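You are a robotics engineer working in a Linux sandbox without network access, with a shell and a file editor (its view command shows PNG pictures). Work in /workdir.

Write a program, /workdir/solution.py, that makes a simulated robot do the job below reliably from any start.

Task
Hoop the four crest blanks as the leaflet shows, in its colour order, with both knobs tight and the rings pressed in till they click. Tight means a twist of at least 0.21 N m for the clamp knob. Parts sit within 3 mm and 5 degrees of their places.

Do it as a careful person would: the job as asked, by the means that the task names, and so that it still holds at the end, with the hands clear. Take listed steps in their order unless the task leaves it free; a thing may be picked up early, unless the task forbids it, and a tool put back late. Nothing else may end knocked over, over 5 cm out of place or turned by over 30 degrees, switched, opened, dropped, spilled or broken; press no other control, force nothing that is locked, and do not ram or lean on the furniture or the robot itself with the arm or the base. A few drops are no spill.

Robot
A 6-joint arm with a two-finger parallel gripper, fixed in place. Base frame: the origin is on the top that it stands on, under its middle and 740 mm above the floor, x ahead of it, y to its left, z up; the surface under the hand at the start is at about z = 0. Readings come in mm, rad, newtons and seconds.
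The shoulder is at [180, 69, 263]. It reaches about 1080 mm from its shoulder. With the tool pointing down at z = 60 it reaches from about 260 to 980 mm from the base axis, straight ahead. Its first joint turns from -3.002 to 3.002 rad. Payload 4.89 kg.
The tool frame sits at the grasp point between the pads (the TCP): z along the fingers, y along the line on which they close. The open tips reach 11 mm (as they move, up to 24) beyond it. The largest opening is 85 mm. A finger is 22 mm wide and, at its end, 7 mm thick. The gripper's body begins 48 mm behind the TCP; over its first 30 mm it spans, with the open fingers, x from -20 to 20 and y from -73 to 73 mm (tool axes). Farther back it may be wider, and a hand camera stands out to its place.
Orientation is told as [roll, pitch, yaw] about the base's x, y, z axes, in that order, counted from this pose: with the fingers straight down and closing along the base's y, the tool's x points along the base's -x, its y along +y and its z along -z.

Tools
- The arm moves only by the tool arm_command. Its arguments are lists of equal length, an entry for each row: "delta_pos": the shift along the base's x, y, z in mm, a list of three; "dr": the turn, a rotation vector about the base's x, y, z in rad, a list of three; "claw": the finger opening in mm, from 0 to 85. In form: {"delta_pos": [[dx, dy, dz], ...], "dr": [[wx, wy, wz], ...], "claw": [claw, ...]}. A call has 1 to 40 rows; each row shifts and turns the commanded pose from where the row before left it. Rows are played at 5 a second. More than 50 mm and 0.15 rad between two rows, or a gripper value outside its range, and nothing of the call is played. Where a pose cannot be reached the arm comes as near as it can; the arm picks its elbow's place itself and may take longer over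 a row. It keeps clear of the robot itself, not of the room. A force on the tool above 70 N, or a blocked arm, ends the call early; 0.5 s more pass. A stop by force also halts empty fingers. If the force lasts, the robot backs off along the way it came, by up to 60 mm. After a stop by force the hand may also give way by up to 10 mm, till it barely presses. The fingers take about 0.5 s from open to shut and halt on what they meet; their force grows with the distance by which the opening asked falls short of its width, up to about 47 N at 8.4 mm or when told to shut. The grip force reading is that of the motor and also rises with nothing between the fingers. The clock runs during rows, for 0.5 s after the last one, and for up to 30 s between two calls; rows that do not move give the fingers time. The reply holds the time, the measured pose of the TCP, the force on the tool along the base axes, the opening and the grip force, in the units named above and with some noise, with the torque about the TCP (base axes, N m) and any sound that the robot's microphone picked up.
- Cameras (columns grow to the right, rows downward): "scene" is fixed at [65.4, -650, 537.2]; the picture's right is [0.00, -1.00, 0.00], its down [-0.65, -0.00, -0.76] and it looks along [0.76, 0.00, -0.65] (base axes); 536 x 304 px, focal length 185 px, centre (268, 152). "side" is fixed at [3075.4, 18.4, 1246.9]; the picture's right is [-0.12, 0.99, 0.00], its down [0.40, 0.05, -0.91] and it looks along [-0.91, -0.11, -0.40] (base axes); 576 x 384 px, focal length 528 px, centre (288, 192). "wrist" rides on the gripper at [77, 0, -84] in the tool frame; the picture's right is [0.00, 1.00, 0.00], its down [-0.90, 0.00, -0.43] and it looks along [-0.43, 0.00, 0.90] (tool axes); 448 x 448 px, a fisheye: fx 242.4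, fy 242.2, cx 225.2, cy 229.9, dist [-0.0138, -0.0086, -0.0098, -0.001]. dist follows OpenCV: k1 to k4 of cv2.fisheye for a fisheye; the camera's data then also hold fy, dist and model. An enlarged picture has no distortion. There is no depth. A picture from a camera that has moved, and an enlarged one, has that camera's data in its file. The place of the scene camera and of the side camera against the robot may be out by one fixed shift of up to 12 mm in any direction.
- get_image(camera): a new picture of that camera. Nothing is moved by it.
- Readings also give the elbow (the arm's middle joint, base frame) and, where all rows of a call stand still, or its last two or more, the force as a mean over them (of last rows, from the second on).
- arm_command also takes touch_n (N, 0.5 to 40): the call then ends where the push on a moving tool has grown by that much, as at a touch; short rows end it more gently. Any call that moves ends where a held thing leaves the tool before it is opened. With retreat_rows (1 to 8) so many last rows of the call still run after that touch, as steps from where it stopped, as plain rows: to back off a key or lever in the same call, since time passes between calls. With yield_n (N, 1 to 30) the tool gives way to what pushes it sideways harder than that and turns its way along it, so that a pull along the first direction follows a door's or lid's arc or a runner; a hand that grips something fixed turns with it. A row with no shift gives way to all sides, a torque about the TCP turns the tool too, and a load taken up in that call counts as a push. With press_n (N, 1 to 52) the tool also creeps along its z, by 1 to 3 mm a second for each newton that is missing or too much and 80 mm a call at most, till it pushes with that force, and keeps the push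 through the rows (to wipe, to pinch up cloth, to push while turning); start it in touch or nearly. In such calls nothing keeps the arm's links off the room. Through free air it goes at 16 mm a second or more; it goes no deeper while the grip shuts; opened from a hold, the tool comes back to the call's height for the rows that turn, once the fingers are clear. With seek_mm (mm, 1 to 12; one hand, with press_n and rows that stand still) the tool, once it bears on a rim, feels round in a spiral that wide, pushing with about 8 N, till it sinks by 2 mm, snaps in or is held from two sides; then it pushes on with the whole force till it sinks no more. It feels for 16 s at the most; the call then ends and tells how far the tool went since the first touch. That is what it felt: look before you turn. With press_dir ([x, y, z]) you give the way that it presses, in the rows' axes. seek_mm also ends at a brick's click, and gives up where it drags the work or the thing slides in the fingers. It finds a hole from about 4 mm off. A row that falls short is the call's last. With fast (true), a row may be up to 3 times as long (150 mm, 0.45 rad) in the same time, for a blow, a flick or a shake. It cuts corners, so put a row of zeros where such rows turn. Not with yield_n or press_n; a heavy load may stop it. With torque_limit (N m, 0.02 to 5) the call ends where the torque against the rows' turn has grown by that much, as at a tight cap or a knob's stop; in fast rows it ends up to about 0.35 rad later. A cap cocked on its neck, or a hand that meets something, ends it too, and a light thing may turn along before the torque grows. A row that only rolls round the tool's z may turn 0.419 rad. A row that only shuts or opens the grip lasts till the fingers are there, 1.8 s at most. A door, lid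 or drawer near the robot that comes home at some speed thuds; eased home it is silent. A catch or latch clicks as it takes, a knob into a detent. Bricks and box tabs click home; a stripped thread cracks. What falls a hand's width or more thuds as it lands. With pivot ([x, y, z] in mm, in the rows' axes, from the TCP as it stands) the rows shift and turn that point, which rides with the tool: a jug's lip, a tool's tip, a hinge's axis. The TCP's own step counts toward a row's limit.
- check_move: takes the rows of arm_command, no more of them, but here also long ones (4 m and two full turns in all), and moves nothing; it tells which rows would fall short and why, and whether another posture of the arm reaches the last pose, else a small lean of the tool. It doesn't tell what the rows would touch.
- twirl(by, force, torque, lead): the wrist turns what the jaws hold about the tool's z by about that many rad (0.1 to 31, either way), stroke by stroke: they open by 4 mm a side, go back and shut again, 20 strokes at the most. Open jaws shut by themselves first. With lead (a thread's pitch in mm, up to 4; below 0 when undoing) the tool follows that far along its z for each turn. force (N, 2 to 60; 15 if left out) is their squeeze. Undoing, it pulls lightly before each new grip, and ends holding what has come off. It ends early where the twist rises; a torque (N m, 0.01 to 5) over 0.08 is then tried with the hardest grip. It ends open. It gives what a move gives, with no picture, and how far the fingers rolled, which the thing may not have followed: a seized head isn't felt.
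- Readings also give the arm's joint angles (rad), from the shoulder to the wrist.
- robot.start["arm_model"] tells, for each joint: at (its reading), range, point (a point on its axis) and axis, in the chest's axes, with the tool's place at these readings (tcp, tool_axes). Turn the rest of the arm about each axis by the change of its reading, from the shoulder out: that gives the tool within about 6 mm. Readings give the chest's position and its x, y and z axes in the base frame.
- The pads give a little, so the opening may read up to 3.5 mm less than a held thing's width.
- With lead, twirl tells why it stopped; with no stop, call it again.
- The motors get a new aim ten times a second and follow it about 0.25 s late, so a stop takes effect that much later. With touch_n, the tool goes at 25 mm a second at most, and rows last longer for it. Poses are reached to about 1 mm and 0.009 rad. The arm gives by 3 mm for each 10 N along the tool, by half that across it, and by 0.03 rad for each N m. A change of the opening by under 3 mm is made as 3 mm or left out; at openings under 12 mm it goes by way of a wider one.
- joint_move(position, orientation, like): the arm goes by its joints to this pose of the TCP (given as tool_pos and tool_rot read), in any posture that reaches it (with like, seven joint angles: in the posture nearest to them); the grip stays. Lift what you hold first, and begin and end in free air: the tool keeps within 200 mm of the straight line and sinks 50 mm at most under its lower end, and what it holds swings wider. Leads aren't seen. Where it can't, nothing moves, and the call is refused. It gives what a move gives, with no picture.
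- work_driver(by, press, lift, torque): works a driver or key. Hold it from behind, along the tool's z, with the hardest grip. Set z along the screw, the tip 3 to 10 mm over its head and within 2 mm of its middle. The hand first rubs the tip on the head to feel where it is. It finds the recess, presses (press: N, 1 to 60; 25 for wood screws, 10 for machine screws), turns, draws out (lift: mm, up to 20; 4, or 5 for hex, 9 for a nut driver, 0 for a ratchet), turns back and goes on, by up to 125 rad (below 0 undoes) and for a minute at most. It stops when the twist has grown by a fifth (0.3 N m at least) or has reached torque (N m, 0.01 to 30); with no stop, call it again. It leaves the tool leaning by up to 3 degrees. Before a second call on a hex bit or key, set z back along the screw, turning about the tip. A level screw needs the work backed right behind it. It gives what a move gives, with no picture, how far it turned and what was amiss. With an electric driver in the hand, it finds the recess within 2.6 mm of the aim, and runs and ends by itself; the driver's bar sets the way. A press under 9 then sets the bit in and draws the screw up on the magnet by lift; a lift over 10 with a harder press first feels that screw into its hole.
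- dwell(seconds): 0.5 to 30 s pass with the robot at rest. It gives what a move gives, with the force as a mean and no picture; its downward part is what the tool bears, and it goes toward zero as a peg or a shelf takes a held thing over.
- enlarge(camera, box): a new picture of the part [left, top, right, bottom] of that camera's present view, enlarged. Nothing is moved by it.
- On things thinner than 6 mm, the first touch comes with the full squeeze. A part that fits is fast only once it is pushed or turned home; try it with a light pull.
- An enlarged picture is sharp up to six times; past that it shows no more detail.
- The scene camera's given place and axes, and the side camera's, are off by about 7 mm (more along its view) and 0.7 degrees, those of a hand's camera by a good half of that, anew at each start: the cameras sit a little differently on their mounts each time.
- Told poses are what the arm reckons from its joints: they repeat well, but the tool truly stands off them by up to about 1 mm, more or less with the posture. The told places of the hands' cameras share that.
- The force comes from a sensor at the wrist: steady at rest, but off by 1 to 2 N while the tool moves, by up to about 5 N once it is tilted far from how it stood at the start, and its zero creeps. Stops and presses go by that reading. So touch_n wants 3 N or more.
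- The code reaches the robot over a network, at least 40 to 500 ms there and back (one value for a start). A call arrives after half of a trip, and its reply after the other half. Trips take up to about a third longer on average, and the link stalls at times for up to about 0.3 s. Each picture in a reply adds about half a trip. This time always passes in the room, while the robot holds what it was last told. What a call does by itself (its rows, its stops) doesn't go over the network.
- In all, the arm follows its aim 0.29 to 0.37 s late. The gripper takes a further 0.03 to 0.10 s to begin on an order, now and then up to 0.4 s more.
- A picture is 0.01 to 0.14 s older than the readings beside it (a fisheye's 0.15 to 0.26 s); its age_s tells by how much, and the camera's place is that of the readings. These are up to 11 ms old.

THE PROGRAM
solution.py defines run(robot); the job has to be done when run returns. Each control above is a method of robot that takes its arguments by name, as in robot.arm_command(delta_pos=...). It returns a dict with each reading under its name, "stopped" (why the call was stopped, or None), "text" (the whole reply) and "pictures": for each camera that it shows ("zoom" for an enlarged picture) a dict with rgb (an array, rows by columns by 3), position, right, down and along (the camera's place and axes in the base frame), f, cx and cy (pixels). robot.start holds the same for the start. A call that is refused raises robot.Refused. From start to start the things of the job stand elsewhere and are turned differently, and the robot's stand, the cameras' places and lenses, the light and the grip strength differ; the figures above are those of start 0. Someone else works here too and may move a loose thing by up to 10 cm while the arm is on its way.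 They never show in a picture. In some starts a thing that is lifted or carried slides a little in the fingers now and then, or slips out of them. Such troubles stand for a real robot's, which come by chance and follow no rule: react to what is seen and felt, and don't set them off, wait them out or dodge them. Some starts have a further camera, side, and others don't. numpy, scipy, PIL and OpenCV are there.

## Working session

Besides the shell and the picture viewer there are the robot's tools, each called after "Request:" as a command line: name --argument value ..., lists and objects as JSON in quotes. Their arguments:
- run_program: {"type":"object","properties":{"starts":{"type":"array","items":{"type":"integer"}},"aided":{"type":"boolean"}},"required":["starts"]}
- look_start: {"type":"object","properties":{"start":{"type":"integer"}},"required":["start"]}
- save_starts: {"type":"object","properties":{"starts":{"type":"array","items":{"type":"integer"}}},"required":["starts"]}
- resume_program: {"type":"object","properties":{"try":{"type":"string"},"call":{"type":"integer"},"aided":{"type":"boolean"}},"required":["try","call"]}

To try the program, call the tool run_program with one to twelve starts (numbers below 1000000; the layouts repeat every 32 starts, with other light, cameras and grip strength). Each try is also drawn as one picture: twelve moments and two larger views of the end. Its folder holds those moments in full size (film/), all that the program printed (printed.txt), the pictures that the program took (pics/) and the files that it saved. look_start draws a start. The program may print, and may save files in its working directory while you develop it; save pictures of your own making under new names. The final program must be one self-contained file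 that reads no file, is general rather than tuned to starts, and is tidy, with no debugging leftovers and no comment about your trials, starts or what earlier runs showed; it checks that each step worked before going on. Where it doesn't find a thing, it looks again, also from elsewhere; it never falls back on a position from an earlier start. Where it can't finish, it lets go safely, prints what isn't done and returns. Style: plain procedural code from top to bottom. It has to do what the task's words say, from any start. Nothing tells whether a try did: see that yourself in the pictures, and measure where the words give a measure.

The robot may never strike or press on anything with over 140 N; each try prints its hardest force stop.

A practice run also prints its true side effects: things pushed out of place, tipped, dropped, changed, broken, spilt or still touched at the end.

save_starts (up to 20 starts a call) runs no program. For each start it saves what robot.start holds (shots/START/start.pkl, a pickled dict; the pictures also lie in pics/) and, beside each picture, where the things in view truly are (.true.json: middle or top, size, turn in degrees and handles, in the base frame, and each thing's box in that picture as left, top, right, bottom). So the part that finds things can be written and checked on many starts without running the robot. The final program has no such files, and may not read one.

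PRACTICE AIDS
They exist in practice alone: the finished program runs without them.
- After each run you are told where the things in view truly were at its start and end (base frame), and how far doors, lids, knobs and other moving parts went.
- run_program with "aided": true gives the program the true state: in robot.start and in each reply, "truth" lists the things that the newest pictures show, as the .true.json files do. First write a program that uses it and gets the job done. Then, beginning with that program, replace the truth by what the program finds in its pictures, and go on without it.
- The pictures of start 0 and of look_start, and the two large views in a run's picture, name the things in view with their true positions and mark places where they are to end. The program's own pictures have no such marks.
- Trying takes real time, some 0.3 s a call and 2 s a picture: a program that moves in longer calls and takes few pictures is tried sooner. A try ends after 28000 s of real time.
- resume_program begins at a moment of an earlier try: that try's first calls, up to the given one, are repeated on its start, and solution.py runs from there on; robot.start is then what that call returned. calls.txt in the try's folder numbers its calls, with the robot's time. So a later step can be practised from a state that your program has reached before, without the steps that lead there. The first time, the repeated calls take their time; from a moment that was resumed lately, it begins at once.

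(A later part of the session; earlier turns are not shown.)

```bash
cd /workdir && cat src/d1_pic.py src/d2_fit.py
```

```text
# ---------------------------------------------------------------- pictures

def corrected(picture, mount):
    """The picture with the camera's place and axes set right by the error of its mount."""
    axes = np.array([picture["right"], picture["down"], picture["along"]], float)
    view = dict(picture)
    view["eye"] = np.asarray(picture["position"], float) + mount[:3] @ axes
    view["axes"] = Rotation.from_rotvec(-mount[3:]).as_matrix() @ axes
    return view


def project(view, points):
    x, y, z = np.moveaxis((points - view["eye"]) @ view["axes"].T, -1, 0)
    if view.get("dist") is None:
        z = np.maximum(z, 1e-3)
        return np.stack([view["cx"] + view["f"] * x / z, view["cy"] + view["f"] * y / z], -1)
    side = np.hypot(x, y) + 1e-9
    angle = np.minimum(np.arctan2(side, z), 1.3)
    bent = angle * (1 + sum(k * angle ** (2 * i + 2) for i, k in enumerate(view["dist"]))) / side
    return np.stack([view["cx"] + view["f"] * x * bent, view["cy"] + view["fy"] * y * bent], -1)


def behind_hand(view, points):
    """Which of these points the gripper hides from its own camera."""
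    eye = inward(view["hand"], view["eye"])
    ray = inward(view["hand"], points) - eye
    half, tip = view["opening"] / 2, -tip_reach(view["opening"])
    boxes = [((-21, -75, 51), (21, 75, 83))]
    for side in (1, -1):
        for x, inner, outer, low, high in ((12, half - 0.3, half + 8, tip - 0.5, tip + 40),
                                           (14, half + 4, half + 18, tip + 24, 30),
                                           (20, half - 1, 75, tip + 42, 40), (20, half / 2 + 2, 75, 38, 51)):
            boxes.append(((-x, min(side * inner, side * outer), low), (x, max(side * inner, side * outer), high)))
    hidden = np.zeros(ray.shape[:-1], bool)
    ray = np.where(np.abs(ray) < 1e-6, 1e-6, ray)
    for low, high in boxes:
        a, b = (np.array(low) - eye) / ray, (np.array(high) - eye) / ray
        enter, leave = np.minimum(a, b).max(-1), np.maximum(a, b).min(-1)
        hidden |= (enter < leave) & (enter < 1) & (leave > 0)
    return hidden


def in_sight(view, points):
    pixels = project(view, points)
    rows, columns = view["rgb"].shape[:2]
    inside = (pixels > 1).all(-1) & (pixels[..., 0] < columns - 2) & (pixels[..., 1] < rows - 2)
    if view.get("dist") is not None:
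        inside &= np.hypot(pixels[..., 0] - view["cx"], pixels[..., 1] - view["cy"]) < 0.97 * view["f"]
    return inside & ~behind_hand(view, points)


def colours(view, points):
    """The picture's colours at a two-dimensional array of points in the room."""
    pixels = project(view, points).astype(np.float32)
    return cv2.remap(view["rgb"].astype(np.float32), pixels[..., 0], pixels[..., 1], cv2.INTER_LINEAR,
                     borderMode=cv2.BORDER_REPLICATE)


def seen_at(eye, point, z):
    """The point at this height that lies behind or before the given one for the eye."""
    return point + (eye - point) * (z - point[..., 2:]) / (eye[2] - point[..., 2:])


def as_view(picture):
    view = corrected(picture, state["mount"])
    view["hand"], view["opening"] = hand(), state["now"]["width"]
    return view


def wide_view():
    return as_view(call("get_image", camera="wrist")["pictures"]["wrist"])


def close_view(point, radius):
    """An enlarged picture of the ball of this radius about the point."""
    rotation, position = hand()
    lens = dict(state["lens"], eye=position + rotation @ state["lens"]["eye"], axes=state["lens"]["axes"] @ rotation.T)
    middle = project(lens, point)
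    half = np.clip(lens["f"] * radius / np.linalg.norm(point - lens["eye"]), 37, 150)
    middle = np.clip(middle, half, np.array(lens["rgb"].shape[1::-1]) - half - 1)
    box = [int(round(v)) for v in (*(middle - half), *(middle + half))]
    return as_view(call("enlarge", camera="wrist", box=box)["pictures"]["zoom"])


def redness(rgb):
    return (rgb[..., 0] - 2 * rgb[..., 1] + rgb[..., 2] - 2 * np.maximum(rgb[..., 2] - rgb[..., 1], 0)) / (rgb.mean(-1) + 20)


def greenness(rgb):
    return (rgb[..., 1] - np.maximum(rgb[..., 0], rgb[..., 2])) / (rgb.mean(-1) + 20)


def bars(mask, points, least):
    """The blobs of a mask over a grid of points, each as (middle, direction, length, width, its points)."""
    count, labels = cv2.connectedComponents(mask.astype(np.uint8))
    found = []
    for index in np.flatnonzero(np.bincount(labels.ravel(), minlength=count)[1:] >= least) + 1:
        spots = points[labels == index]
        axes = np.linalg.svd(spots - spots.mean(0), full_matrices=False)[2][:2]
        low, high = np.percentile((spots - spots.mean(0)) @ axes.T, [0.5, 99.5], axis=0)
        found.append((spots.mean(0) + (low + high) / 2 @ axes, axes[0], *(high - low), spots))
    return found


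# ---------------------------------------------------------------- fitting outlines

def arc(middle, radius, count, start=0.0, end=2 * np.pi):
    angles = start + (np.arange(count) + 0.5) * (end - start) / count
    normals = np.stack([np.cos(angles), np.sin(angles), np.zeros(count)], 1)
    return np.asarray(middle, float) + radius * normals, normals


def line(start, end, normal, count):
    return np.linspace(start, end, count), np.tile(np.asarray(normal, float), (count, 1))


def joined(pieces):
    return tuple(np.concatenate(part) for part in zip(*pieces))


def silhouette(points, normals, eye, depth, rounding):
    """Where a wall with these top edges and rounded corners ends for the eye; walls seen at a graze are left out."""
    facing = (unit(eye - points) * normals).sum(-1)
    cores = points - rounding * normals - np.outer(np.where(facing > 0, depth - rounding, rounding), UP)
    aside = unit(np.cross(np.cross(UP, normals), eye - cores))
    clear = (facing < 0.02) | (facing > 0.2)
    return (cores + rounding * aside)[clear], normals[clear]


def fluted(radius, z, depth):
    """A circle with eight flutes of this depth."""
    points, normals = arc([0, 0, z], radius, int(30 + 2 * radius))
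    points -= normals * depth * np.abs(np.sin(4 * np.arctan2(normals[:, 1:2], normals[:, :1])))
    return points, unit(np.cross(np.roll(points, -1, 0) - np.roll(points, 1, 0), UP))


def round_outline(kind):
    """The outline of a round part about the middle of its top, as a function of the eye's place."""
    edges = [(*fluted(radius, -depth, PARTS[kind]["flutes"] * (radius > 10)), *facings)
             for radius, depth, *facings in PARTS[kind]["edges"]]

    def outline(eye):
        pieces = []
        for points, normals, least, most in edges:
            facing = (unit(eye - points) * normals).sum(-1)
            shown = (facing > least) & (facing < most)
            pieces.append((points[shown], normals[shown]))
        return joined(pieces)
    return outline


def past_collars(pieces, eye):
    """The pieces of the frame's outline, less what its collars hide from the eye."""
    points, normals = joined(pieces)
    free = np.ones(len(points), bool)
    for z in np.linspace(FRAME_THICK, COLLAR_TOP + 1, 9):
        for socket in SOCKETS:
            x, y = np.abs(seen_at(eye, points, z) - socket)[:, :2].T
            free &= ~((np.abs(np.hypot(x, y) - 24.3) < 2.7) & (x > 11))
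    return points[free], normals[free]


def window_outline(eye):
    """Where the frame's green ends in its four windows, about the middle of its underside."""
    circles = [arc(socket + UP * FRAME_THICK, 17.2, 60) for socket in SOCKETS]
    return past_collars([silhouette(points, -normals, eye, FRAME_THICK, 0.0) for points, normals in circles], eye)


def frame_outline(eye):
    sides = [line([-183, y, FRAME_THICK], [183, y, FRAME_THICK], [0, np.sign(y), 0], 120) for y in (-29, 29)]
    sides += [line([x, -26, FRAME_THICK], [x, 26, FRAME_THICK], [np.sign(x), 0, 0], 24) for x in (-186, 186)]
    return joined([past_collars([silhouette(*side, eye, FRAME_THICK, 0.0) for side in sides], eye), window_outline(eye)])


def fence_outline(eye):
    pieces = [line([-127, y, FENCE_TOP], [127, y, FENCE_TOP], [0, y - 35, 0], 100) for y in (30, 40)]
    pieces += [line([x, 32, FENCE_TOP], [x, 38, FENCE_TOP], [x, 0, 0], 12) for x in (-130, 130)]
    points, normals = joined(pieces)
    return silhouette(points, unit(normals), eye, FENCE_TOP - PLATE_TOP, 2.1)


def find_edges(view, pose, outline, reach, tint):
    """Looks across the outline for edges: where the tint ends or, with no tint, where the colour changes.

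    Gives the outline's points and directions, the pixels' rays in the camera's axes, and how many points
    were in sight.
    """
    points, normals = outline(inward(pose, view["eye"]))
    shown = in_sight(view, outward(pose, points + normals * reach)) & in_sight(view, outward(pose, points - normals * reach))
    points, normals = points[shown], normals[shown]
    if not len(points):
        return points, normals, normals, 0
    pixel = np.linalg.norm(outward(pose, points.mean(0)) - view["eye"]) / view["f"]
    step = pixel / 2
    margin = 5
    offsets = np.arange(-np.ceil(reach / step) - margin, np.ceil(reach / step) + margin + 1) * step
    rgb = colours(view, outward(pose, points[:, None] + normals[:, None] * offsets[:, None]))
    if tint is None:
        slope = np.linalg.norm(ndimage.gaussian_filter1d(np.log(rgb + 25), 1.6, axis=1, order=1), axis=-1)
    else:
        slope = -ndimage.gaussian_filter1d(tint(rgb), 1.6, axis=1, order=1)
    peaks = (slope >= np.roll(slope, 1, 1)) & (slope > np.roll(slope, -1, 1)) & (np.abs(offsets) <= reach + step)
    best = (slope * peaks * np.exp(-0.5 * (offsets / reach) ** 2))[:, 1:-1].argmax(1) + 1
    before, top, after = (slope[np.arange(len(best)), best + k] for k in (-1, 0, 1))
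    found = peaks[np.arange(len(best)), best] & (top > 0.012)
    offset = offsets[best] + step * 0.5 * (before - after) / np.minimum(before - 2 * top + after, -1e-9)
    rays = unit(outward(pose, points + normals * offset[:, None]) - view["eye"]) @ view["axes"].T
    return points[found], np.cross(UP, normals[found]), rays[found], len(points)


def misses(view, pose, edges):
    """How far each ray passes by its piece of the outline."""
    points, tangents, rays, _ = edges
    return ((outward(pose, points) - view["eye"]) * unit(np.cross(rays @ view["axes"], tangents @ pose[0].T))).sum(1)


def shifted(pose, change):
    """The pose after a shift and a turn, both in its own axes."""
    return pose[0] @ Rotation.from_rotvec(change[3:]).as_matrix(), pose[1] + pose[0] @ change[:3]


def fit(views, pose, outline, free, reaches, tint=None):
    """Fits the free ones of the pose's six measures. Gives the pose and the share of the outline that matches."""
    free = list(free)
    scale = np.array([1, 1, 1, 0.02, 0.02, 0.02])[free]
    share = 0.0
    for reach in reaches:
        edges = [find_edges(view, pose, outline, reach, tint) for view in views]
        if sum(len(edge[0]) for edge in edges) < 15:
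            return pose, 0.0

        def moved(values):
            change = np.zeros(6)
            change[free] = values * scale
            return shifted(pose, change)

        def residuals(values):
            trial = moved(values)
            return np.concatenate([misses(view, trial, edge) for view, edge in zip(views, edges)] + [0.03 * values])

        result = least_squares(residuals, np.zeros(len(free)), loss="cauchy", f_scale=reach / 4, max_nfev=25)
        pose = moved(result.x)
        share = (np.abs(result.fun[:-len(free)]) < 0.4 * reach).sum() / sum(edge[3] for edge in edges)
    return pose, share


def contrast(view, pose, outline):
    """How sharply the colour changes right across the outline, from 0 to 1."""
    points, normals = outline(inward(pose, view["eye"]))
    across = outward(pose, points[:, None] + normals[:, None] * np.array([[-0.35], [0.35]]))
    inner, outer = np.moveaxis(np.log(colours(view, across) + 25), 1, 0)
    change = np.linalg.norm(outer - inner, axis=-1)[in_sight(view, across).all(1)]
    return (change / (change + 0.15)).sum() / (len(change) + 1)


def edge_field(rgb, blur, floor):
    """Edges as complex numbers: the angle is twice that of the edge's normal, the size tends to 1."""
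    rise_y, rise_x = np.gradient(cv2.GaussianBlur(np.log(rgb + 25), (0, 0), blur), axis=(0, 1))
    rise = rise_x + 1j * rise_y
    strength = np.sqrt((np.abs(rise) ** 2).sum(-1)) + 1e-9
    return (rise ** 2).sum(-1) / strength / (strength + floor)


def match(field, points, normals, step):
    """For each cell of the field, how well an outline about it lies along the edges."""
    half = int(np.abs(points[:, :2]).max() / step) + 2
    kernel = np.zeros((2 * half + 1, 2 * half + 1), complex)
    cells = np.round(points[:, :2] / step).astype(int) + half
    np.add.at(kernel, (cells[:, 1], cells[:, 0]), (normals[:, 0] + 1j * normals[:, 1]) ** 2 / len(points))
    return sum(cv2.filter2D(np.float32(a), -1, np.float32(b), borderType=cv2.BORDER_CONSTANT)
               for a, b in ((field.real, kernel.real), (field.imag, kernel.imag)))


def spot(view, pose, outline, span, step=0.4):
    """Slides the outline on a level, up to span either way. Gives the best pose and its score."""
    points, normals = outline(inward(pose, view["eye"]))
    points, further = (seen_at(view["eye"], outward(pose, points + along * np.cross(UP, normals)), pose[1][2]) - pose[1]
                       for along in (0, 0.1))
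    size = np.ceil((span + np.abs(points).max()) / step)
    plane = grid(np.arange(-size, size + 1) * step, np.arange(-size, size + 1) * step, 0)
    room = plane + pose[1]
    seen = cv2.resize(np.uint8(in_sight(view, room[::4, ::4])), room.shape[1::-1], interpolation=cv2.INTER_NEAREST)
    scores = match(edge_field(colours(view, room), 1.0, 0.04) * seen, points, unit(np.cross(further - points, UP)), step)
    scores[np.abs(plane).max(-1) > span] = -1
    best = np.unravel_index(scores.argmax(), scores.shape)
    return (pose[0], room[best]), float(scores[best])
```

```bash
cd /workdir && cat src/e_survey.py src/f_parts.py src/g_leaflet.py; cat ex7.py; cat rep.sh; cat t20.py
```

```text
# ---------------------------------------------------------------- finding the plate

def plate_in(view):
    """The plate's pose from its red fence and the pale face beside it, or None."""
    steps = np.arange(-640, 641, 2.0)
    points = grid(steps + view["eye"][0], steps + view["eye"][1], FENCE_TOP - 2)
    seen = in_sight(view, points)
    for middle, along, length, width, _ in bars((redness(colours(view, points)) > 0.3) & seen, points, 150):
        if not (240 < length < 280 and width < 24):
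            continue
        poses, paleness = [], []
        for sign in (1, -1):
            rotation = turn(np.arctan2(sign * along[1], sign * along[0]))
            poses.append((rotation, at_height(middle - rotation[:, 1] * 35, 0)))
            face = outward(poses[-1], grid(np.arange(-175, 176, 5), np.arange(-32, 19, 5), PLATE_TOP))
            shown = colours(view, face).min(-1)[in_sight(view, face)]
            paleness.append(np.percentile(shown, 20) if len(shown) > 300 else np.nan)
        if max(paleness) > 140 and abs(paleness[0] - paleness[1]) > 25:
            return poses[int(np.argmax(paleness))]
    return None


def find_plate():
    """Looks down from above the place where the hand began, turning it, and then from a little aside."""
    for aside, z in ((0, 400), (0, 480), (0.25, 400), (-0.25, 400)):
        point = at_height(state["pivot"] + turn(aside) @ (state["home"] - state["pivot"]), z)
        for swing in (0, 2.1, -2.1):
            stand_at(point, turn(heading(within_reach(point)) + swing))
            plate = plate_in(wide_view())
            if plate is not None:
                return plate
    raise Trouble("the plate with the red fence was not found")


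def calibrate():
    """Views the fence's ends from several sides, and fits the plate's pose and the error of the camera's mount."""
    plate = state["plate"]
    near, far = sorted(outward(plate, [[-130, 35, FENCE_TOP], [130, 35, FENCE_TOP]]), key=lambda end: gap(end, state["pivot"]))
    views = []
    for ends, swing in (([near, far], 2.3), ([near, far], -0.8), ([far], -2.3), ([far], 0.8), ([near], 2.3), ([near], -0.8)):
        middle = np.mean(ends, 0)
        rotation = turn(heading(middle) + swing)
        move(within_reach(at_height(middle + 45 * rotation[:, 0], 170) if len(ends) == 2 else at_height(middle, 75)), rotation)
        views += [close_view(end, 50) for end in ends]
    scale = np.array([4, 4, 4, 0.01, 0.01, 0.01, 1, 1, 0.01])

    def trial(values):
        values = values * scale
        return [corrected(view, values[:6]) for view in views], shifted(plate, np.r_[values[6:8], 0, 0, 0, values[8]])

    def residuals(values):
        seen, pose = trial(values)
        return np.concatenate([misses(view, pose, edge) for view, edge in zip(seen, edges)] + [0.2 * values[:6]])

    values = np.zeros(9)
    for reach in (16, 8, 4, 2, 1, 1):
        seen, pose = trial(values)
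        edges = [find_edges(view, pose, fence_outline, reach, redness) for view in seen]
        result = least_squares(residuals, values, loss="cauchy", f_scale=reach / 3)
        values = result.x
    share = (np.abs(result.fun[:-6]) < 0.4).sum() / (1 + sum(edge[3] for edge in edges))
    print("calibrate", share, values * scale * [1, 1, 1, 1e3, 1e3, 1e3, 1, 1, 1e3], np.median(np.abs(result.fun)))  #DEV
    state["mount"], state["plate"] = (values * scale)[:6], trial(values)[1]
    return share > 0.6


# ---------------------------------------------------------------- finding the parts

def hue_of(rgb):
    """A colour's direction on the colour wheel, as long as the colour is strong."""
    return (rgb @ np.exp(2j * np.pi * np.arange(3) / 3)) / (rgb.mean(-1) + 20)


def chart(views, z, rims, step=1.25):
    """Lays the views over one level plane. Gives its points, how well the rims fit about each, and its colours."""
    points = outward(state["plate"], grid(np.arange(-620, 620, step), np.arange(-400, 400, step), z))
    outline = joined([arc([0, 0, 0], radius, 64) for radius in rims])
    total, scores, paint = 1e-9, 0.0, 0.0
    for view in views:
        coarse = points[::4, ::4]
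        steep = cv2.resize(unit(view["eye"] - coarse)[..., 2], points.shape[1::-1])
        seen = cv2.resize(np.float32(in_sight(view, coarse)), points.shape[1::-1])
        weight = (cv2.blur(seen, (int(2 * max(rims) / step),) * 2) * steep) ** 4 * seen
        rgb = colours(view, points)
        scores = scores + weight * match(edge_field(rgb, 0.8, 0.03) * seen, *outline, step)
        paint = paint + weight[..., None] * rgb
        total = total + weight
    return points, scores / (total + 0.01), paint / total[..., None] / state["white"]


def looks_like(kind, distances, paint):
    """The colour of a part's face, from the colours at these distances from its middle; None if it is no such part."""
    inner, outer = PARTS[kind]["face"]
    face = paint[(distances >= inner) & (distances < outer)]
    colour = np.median(face, 0)
    hue, bright = hue_of(colour), colour.mean()
    if kind == "blank":
        fits = abs(hue) > 0.22 and np.abs(np.angle(hue / state["order"])).min() < 0.35
    elif kind == "backing":
        dim, lit = np.percentile(face.mean(-1), [10, 90])
        fits = np.percentile(np.abs(hue_of(face)), 90) < 0.18 and dim > max(95, 0.52 * lit)
    elif kind == "ring":
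        fits = abs(hue) < 0.15 and bright > 90
    else:
        fits = abs(hue) < 0.15 and paint[distances < 3].mean(-1).min() < 0.65 * bright
    return colour if fits else None


def peaks_of(scores, least):
    return map(tuple, np.argwhere((scores == ndimage.maximum_filter(scores, 17)) & (scores > least)))


def sightings(views, kind):
    """Where parts of this kind seem to lie in the views, the likeliest first."""
    part, found = PARTS[kind], []
    for rest in part["rests"]:
        points, scores, paint = chart(views, rest + part["height"], part["rims"])
        for cell in peaks_of(scores, 0.33):
            near = tuple(slice(max(0, i - 24), i + 25) for i in cell)
            colour = looks_like(kind, np.linalg.norm(points[near] - points[cell], axis=-1), paint[near])
            if colour is not None and leaflet_room(points[cell]) > 10 and gap(points[cell], state["pivot"]) > 170:
                found.append({"kind": kind, "top": points[cell], "colour": colour,
                              "score": scores[cell] + 0.05 * (rest == part["rests"][0])})
    found.sort(key=lambda sighting: -sighting["score"])
    return [sighting for index, sighting in enumerate(found)
            if all(gap(sighting["top"], other["top"]) > 25 for other in found[:index])]


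def look_over_table():
    """Wide pictures of the whole work place, each time from other stations."""
    plate = state["plate"]
    shift = np.array([(0, 0, 0), (70, 30, -30), (-70, -30, 30), (0, 60, 0)][state["looks"] % 4])
    state["looks"] += 1
    near_end = np.sign(inward(plate, state["pivot"])[0])
    views = []
    state["claw"] = 85.0
    for x, y, facing in ((-170, 0, -1), (170, 0, -1), (290, -10, 1), (0, -10, 1), (-290, -10, 1)):
        stand_at(outward(plate, [x * near_end, y, 260] + shift), turn(yaw_of(plate[0]) + facing * np.pi / 2))
        views.append(wide_view())
    return views


def take_stock(views):
    """Notes the loose parts, the frame, and whatever else stands in a finger's way."""
    found = [sighting for kind in PARTS for sighting in sightings(views, kind)]
    outdone = [any(other["score"] > sighting["score"] and gap(other["top"], sighting["top"]) < 15 for other in found)
               for sighting in found]
    state["loose"] = [dict(sighting, score=sighting["score"] - 0.25 * beaten) for sighting, beaten in zip(found, outdone)]
    points, _, paint = chart(views, 12, (10,), 2.0)
    state["clutter"] = points[np.abs(hue_of(paint)) > 0.25]
    state["frame"] = None
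    for middle, along, length, width, _ in bars(greenness(paint) > 0.12, points, 2000):
        if 345 < length < 405 and 45 < width < 90:
            state["frame"] = turn(np.arctan2(along[1], along[0])), middle
    for kind in PARTS:  #DEV
        print("stock", kind, *[f"{s['top'].round()}{s['score']:.2f}" for s in state["loose"] if s["kind"] == kind])  #DEV
    print("stock frame", state["frame"] and state["frame"][1])  #DEV


def table_colour(views):
    """The light's colour cast, from the grey table before the plate."""
    points = outward(state["plate"], grid(np.arange(-300, 300, 5), np.arange(-220, -50, 5), 0))
    rgb = np.concatenate([colours(view, points)[in_sight(view, points)] for view in views]) + 1
    return np.clip(np.median(rgb / rgb.mean(-1, keepdims=True), 0), 0.85, 1.15)


# ---------------------------------------------------------------- reading the leaflet

def drawings_in(view, middle, size):
    """The leaflet's drawings of the whole frame about this point, as poses on its face with their lengths."""
    points = outward((state["plate"][0], at_height(middle, 0)),
                     grid(np.arange(-size, size, 0.5), np.arange(-size, size, 0.5), DRAWING_HEIGHT))
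    green = np.uint8((greenness(colours(view, points) / state["white"]) > 0.1) & in_sight(view, points))
    green = cv2.morphologyEx(green, cv2.MORPH_CLOSE, np.ones((3, 25), np.uint8))
    found = []
    for centre, along, length, width, _ in bars(green, points, 600):
        if 62 < length < 100 and width < 20 and abs(along @ state["plate"][0][:, 0]) > 0.94:
            along = along * np.sign(along @ state["plate"][0][:, 0])
            found.append(((turn(np.arctan2(along[1], along[0])), centre), length))
    return sorted(found, key=lambda drawing: -inward(state["plate"], drawing[0][1])[0])


def order_in(view, pose, length):
    """The hues of a drawing's four blanks, in the order of the sockets, or None if it is not the view from above."""
    face = pose[0] @ Rotation.from_rotvec([np.pi / 2 - LEAFLET_LEAN, 0, 0]).as_matrix(), pose[1]
    scale = length / 372
    patch = grid(np.linspace(-8, 8, 7), np.linspace(-8, 8, 7), 0)
    hues = np.array([hue_of(np.median(colours(view, outward(face, (patch + socket) * scale)), (0, 1)) / state["white"])
                     for socket in SOCKETS])
    red = [redness(colours(view, outward(face, grid(np.linspace(-110, 110, 40), side * np.arange(28, 50), 0) * scale))
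                   / state["white"]).max(0) for side in (1, -1)]
    above, below = (np.percentile(side, 15) for side in red)
    apart = min(abs(np.angle(a / b)) for a, b in itertools.combinations(hues, 2))
    print("drawing", inward(state["plate"], pose[1]), round(length), np.angle(hues), np.abs(hues), round(above, 2), round(below, 2), round(apart, 2))  #DEV
    if np.abs(hues).min() < 0.15 or apart < 0.35 or abs(above - below) < 0.25:
        return None
    return hues if above > below else hues[::-1]


def read_leaflet():
    """Finds the view from above on the leaflet behind the fence, and takes the colour order and the leaflet's place."""
    plate = state["plate"]
    for x, y, z in ((100, 20, 260), (-60, 20, 260), (220, 20, 260), (100, 70, 330), (100, -20, 200), (-200, 20, 260)):
        stand_at(outward(plate, [x, y, z]), turn(yaw_of(plate[0]) + np.pi / 2))
        middle = outward(plate, [x + 30, y + 190, DRAWING_HEIGHT])
        for pose, _ in drawings_in(close_view(middle, 130), middle, 230):
            view = close_view(pose[1], 55)
            for pose, length in drawings_in(view, pose[1], 55):
                state["order"] = order_in(view, pose, length)
                if state["order"] is not None:
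                    state["leaflet"] = pose[0], outward(pose, [-153, -DRAWING_HEIGHT * np.tan(LEAFLET_LEAN), -DRAWING_HEIGHT])
                    return
    raise Trouble("the colour order could not be read from the leaflet")

# ---- practice only: open the fingers in mid-carry to exercise the recovery
_DROP = {"frame": 0.0, "knob": 0.6, "backing": 0.6, "blank": 0.6, "ring": 0.6}
_drop_rng = None
_plan = {"at": None, "step": None}
_persist = persist
def persist(step, *arguments):
    global _drop_rng
    if _drop_rng is None and state["plate"] is not None:
        _drop_rng = np.random.default_rng(int(abs(state["plate"][1][0]) * 1000) + _SEED)
    _plan["at"] = None if _drop_rng is None else (_drop_rng.random(), _drop_rng.random())
    return _persist(step, *arguments)
_hold_over = hold_over
def hold_over(place, yaws, sweep=0.0):
    if _plan["at"] and _plan["at"][0] < _DROP[state["held"]["kind"]]:
        _plan["left"] = _plan["at"][1] * 1.05 * gap(hand()[1], place)
        _plan["at"] = None
    try:
        return _hold_over(place, yaws, sweep)
    finally:
        _plan["left"] = None
_play2 = play
def play(shifts, turns, **options):
    if _plan.get("left") is not None:
        way = np.cumsum(np.linalg.norm(np.array(shifts)[:, :2], axis=1))
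        if way[-1] >= _plan["left"]:
            k = int(np.argmax(way >= _plan["left"])) + 1
            _plan["left"] = None
            claw = state["claw"]
            sh, tu = np.vstack([shifts[:k + 1], np.zeros((3, 3))]), np.vstack([turns[:k + 1], np.zeros((3, 3))])
            claws = [claw] * (k - 1) + [state["held"]["width"] + 8] * 3
            claws += [claw] * (len(sh) - len(claws))
            state["now"] = call("arm_command", delta_pos=sh.tolist(), dr=tu.tolist(), claw=claws)
            state["aim"] = hand()
            print("DROPPED", state["held"]["kind"], "hand on plate", inward(state["plate"], hand()[1]), state["now"].get("heard"))
            return dict(state["now"], stopped="the held thing left the tool")
        _plan["left"] -= way[-1]
    return _play2(shifts, turns, **options)
_take_stock = take_stock
def take_stock(views):
    _take_stock(views)
    for t in _truth[0] or []:
        if t.get("tilt", 0) > 4 and "centre" in t: print("  TRUTH tilted", t["name"], t["centre"], t["tilt"], inward(state["plate"], t["centre"]))
_SEED = 0
#!/bin/sh
# short report of runs
for d in "$@"; do echo "== $d $(grep -h 'END\|ROOM' $d/log.txt | cut -c1-110 | tr '\n' ' ') lowered:$(grep -c lowered $d/log.txt) calls:$(tail -1 $d/calls.log | cut -d' ' -f1)"; grep "TROUBLE\|Stopped\|Not done\|Error\|found near" $d/log.txt | cut -c1-170 | head -${N:-12}; grep -h "hardest press\|leant on\|thud\|crack" $d/calls.log | head -1 | cut -c1-300; done
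import re,sys,glob,collections,numpy as np
# tries per insertion and the offsets that worked / failed
R=collections.defaultdict(list)
for d in sys.argv[1:]:
    step=None
    rows=collections.OrderedDict()
    for l in open(d+'/log.txt'):
        m=re.search(r'STEP (\w+ ?\d?)',l)
        if m: step=m.group(1)
        m=re.search(r'lowered: off \[(.*)\] underside ([\d.]+)',l)
        if m: rows.setdefault(step,[]).append((*map(float,m.group(1).split()),float(m.group(2))))
    print(d[5:],' '.join(f"{k[:2]}{k[-1]}:{len(v)}" for k,v in rows.items() if len(v)>1))
    for k,v in rows.items(): R[k.split()[0]].append(len(v))
for k,v in R.items(): print(k,np.bincount(v))
```

View /workdir/start0/pics/000_scene.png

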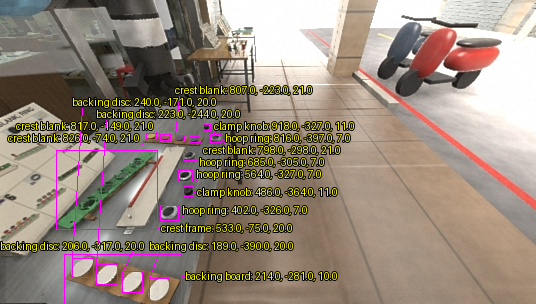

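```bash
cd /workdir && cat ex6.py; ls runs | tail -20; cat runs/026*/log.txt | tail -60
```

```text
def _near(p):
    wide_view()
    t = min((t for t in _truth[0] if 'centre' in t), key=lambda t: np.linalg.norm(np.array(t['centre']) - p))
    return f"{t['name']} {t['centre']} tilt {t['tilt']}"
def lay_disc(kind, index):
    for kind, spot_ in (("backing", np.array([560.0, -130, 0])),):
        part = PARTS[kind]
        take(choose(kind, spot_, 4))
        hold_over(spot_, [heading(spot_)])
        regard_held()
        lower_onto(spot_, np.zeros(3), 4, 6, 3)
        release(50.0)
        rise(75)
        for opening, claw, push, lean in ((47, 43, 0, 0), (47, 42, 1, 0), (47, 43, 3, 0), (47, 41, 6, 0), (47, 43, 6, 0), (47, 40, 10, 0),
                                          (47, 41, 1, 0.1), (47, 41, 1, 0.3), (47, 42, 4, 0.2), (47, 41, 1, 0.5), (47, 41, 4, -0.2)):
            state["claw"] = 54.0
            travel(at_height(spot_, 75), turn(heading(spot_)))
            pose = locate({"kind": kind, "top": at_height(spot_, part["height"])})
            spot_ = at_height(pose[1], 0)
            state["claw"] = float(opening)
            rotation = leaning(heading(spot_), lean)
            settle(spot_ + 7 * UP - rotation @ [-9 * np.sign(lean), 0, -tip_reach(opening)], rotation)
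            feel_down(12, 1.0, 4)
            z = hand()[1][2]
            r = play([-UP * push, 0 * UP, 0 * UP], np.zeros((3, 3)))
            f = r.get("mean force")
            r = set_claw(float(claw))
            line = f"PINCH open {opening} claw {claw} push {push} lean {lean} touch z {z:.1f} F {f} then z {hand()[1][2]:.1f} F {r.get('mean force')} w {r['width']} ff {r['finger_force']}"
            r = play([UP * 3] * 12, np.zeros((12, 3)))
            print(line, "lifted w", r["width"], r["finger_force"], _near(spot_))
            feel_down(15, 2.0, 4)
            move(hand()[1] + UP * 2)
            set_claw(54.0)
            rise(75)
    raise ValueError("end of experiment")
019_start4
019_start9
020_start32
020_start33
020_start37
020_start38
020_start39
020_start41
021_start10
021_start12
021_start13
021_start14
021_start15
021_start8
022_start10
023_start10
024_start45
024_start46
025_start14
026_start14
[0] STEP finding the plate and reading the leaflet 0
[494] RESUMED backing 1
[498]   measure backing score 0.86 share 0.79 contrast 0.81 [ 494.7  -126.92   21.54] [-0.02 -0.02  0.  ]
[498]   take backing [ 494.95 -127.1    21.  ] swing 0.0 lean [0. 0. 0.]
[508]   measure backing score 0.64 share 0.89 contrast 0.71 [ 561.1  -129.06   49.5 ] [-0.01 -0.01 -0.  ]
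[508]   in hand: moved [ 0.44  0.78 -0.1 ] axis [-0.01  0.   -0.  ] TRUTH backing disc [-0.04 -0.58  0.4 ] tilt 0
[512]   settled: off [ 0.06 -0.03]
[513]   tilted: off [-0.01 -0.08]
[515]   lowered: off [-0.11 -0.18] underside 3.25
[520]   measure backing score 0.86 share 0.81 contrast 0.80 [ 559.67 -130.15    3.04] [-0.  0.  0.]
[533] PINCH open 47 claw 43 push 0 lean 0 touch z 21.7 F [-0.19, -0.55, 0.88] then z 24.4 F [-1.75, 0.38, 6.74] w 39.5 ff 0.0 lifted w 43.7 0.0 backing disc [559.0, -131.0, 1.0] tilt 0
[544]   measure backing score 0.85 share 0.82 contrast 0.81 [ 559.42 -129.69    2.61] [-0.  0.  0.]
[556] PINCH open 47 claw 42 push 1 lean 0 touch z 21.7 F [-0.61, 0.08, 3.17] then z 22.7 F [-0.82, -0.29, 5.52] w 42.9 ff 3.7 lifted w 41.4 0.0 backing disc [560.0, -129.0, 1.0] tilt 0
[567]   measure backing score 0.86 share 0.82 contrast 0.81 [ 560.4  -128.28    2.83] [-0.  0. -0.]
[579] PINCH open 47 claw 43 push 3 lean 0 touch z 21.7 F [-2.14, 0.61, 8.58] then z 23.5 F [-2.83, 1.35, 12.49] w 42.2 ff 3.2 lifted w 44.5 0.1 backing disc [561.0, -128.0, 1.0] tilt 0
[590]   measure backing score 0.87 share 0.81 contrast 0.80 [ 561.25 -127.29    2.8 ] [-0.  0. -0.]
[601] PINCH open 47 claw 41 push 6 lean 0 touch z 21.7 F [-3.5, 2.94, 17.21] then z 23.8 F [-3.05, 2.45, 21.01] w 40.7 ff 5.5 lifted w 39.1 0.1 backing disc [561.0, -128.0, 1.0] tilt 0
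[609]   measure backing score 0.88 share 0.82 contrast 0.81 [ 562.21 -126.76    2.93] [-0. -0.  0.]
[621] PINCH open 47 claw 43 push 6 lean 0 touch z 21.5 F [-3.17, 1.45, 17.76] then z 22.5 F [-4.08, 1.49, 19.85] w 42.9 ff 3.1 lifted w 42.2 0.1 backing disc [562.0, -128.0, 1.0] tilt 0
[632]   measure backing score 0.87 share 0.80 contrast 0.80 [ 562.39 -126.82    2.76] [-0. -0. -0.]
[643] PINCH open 47 claw 40 push 10 lean 0 touch z 21.4 F [-6.44, 3.95, 27.86] then z 23.8 F [-5.54, 3.2, 31.09] w 39.1 ff 12.6 lifted w 39.9 0.0 backing disc [562.0, -126.0, 1.0] tilt 0
[651]   measure backing score 0.87 share 0.81 contrast 0.80 [ 563.   -125.29    2.71] [-0.  0.  0.]
[662] PINCH open 47 claw 41 push 1 lean 0.1 touch z 22.7 F [-1.03, -0.38, 3.29] then z 23.2 F [-1.56, -0.08, 5.98] w 43.7 ff 18.1 lifted w 43.7 18.3 backing disc [562.0, -126.0, 35.0] tilt 0
[674]   measure backing score 0.88 share 0.82 contrast 0.81 [ 563.75 -124.79    2.43] [-0.  0.  0.]
[685] PINCH open 47 claw 41 push 1 lean 0.3 touch z 23.8 F [-1.69, -1.07, 3.41] then z 24.5 F [-2.0, -0.36, 5.57] w 43.7 ff 17.2 lifted w 43.7 17.2 backing disc [563.0, -125.0, 35.0] tilt 0
[697]   measure backing score 0.87 share 0.81 contrast 0.81 [ 563.45 -124.07    2.62] [-0. -0.  0.]
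[708] PINCH open 47 claw 42 push 4 lean 0.2 touch z 23.3 F [-3.0, -0.12, 10.75] then z 23.8 F [-3.27, 0.3, 12.85] w 43.7 ff 5.8 lifted w 43.7 5.0 backing disc [563.0, -125.0, 32.0] tilt 0
[719]   measure backing score 0.87 share 0.82 contrast 0.81 [ 563.59 -123.88    2.54] [-0. -0.  0.]
[732] PINCH open 47 claw 41 push 1 lean 0.5 touch z 24.3 F [-2.22, -1.71, 3.43] then z 24.8 F [-2.45, -1.19, 5.6] w 43.7 ff 18.9 lifted w 43.7 18.8 backing disc [562.0, -124.0, 35.0] tilt 0
[743]   measure backing score 0.87 share 0.81 contrast 0.82 [ 563.39 -123.18    2.82] [-0. -0.  0.]
[755] PINCH open 47 claw 41 push 4 lean -0.2 touch z 23.4 F [-2.95, 1.54, 11.38] then z 24.0 F [-2.75, 1.84, 12.21] w 43.3 ff 16.4 lifted w 43.3 19.3 backing disc [562.0, -124.0, 33.0] tilt 0
[764] Traceback (most recent call last):
  File "solution.py", line 1399, in run
    persist(*steps[0][1:])
    ~~~~~~~^^^^^^^^^^^^^^^
  File "solution.py", line 1372, in persist
    step(*arguments)
    ~~~~^^^^^^^^^^^^
  File "solution.py", line 1508, in lay_disc
    raise ValueError("end of experiment")
ValueError: end of experiment

[764] Stopped: end of experiment
[764] Not done: backing 1, backing 2, backing 3, backing 4, blank 1, blank 2, blank 3, blank 4, ring 1, ring 2, ring 3, ring 4
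[766] END
[766] ROOM [(124, 51), (262, 57), (263, 57), (259, 57), (257, 57), (260, 57)]
```

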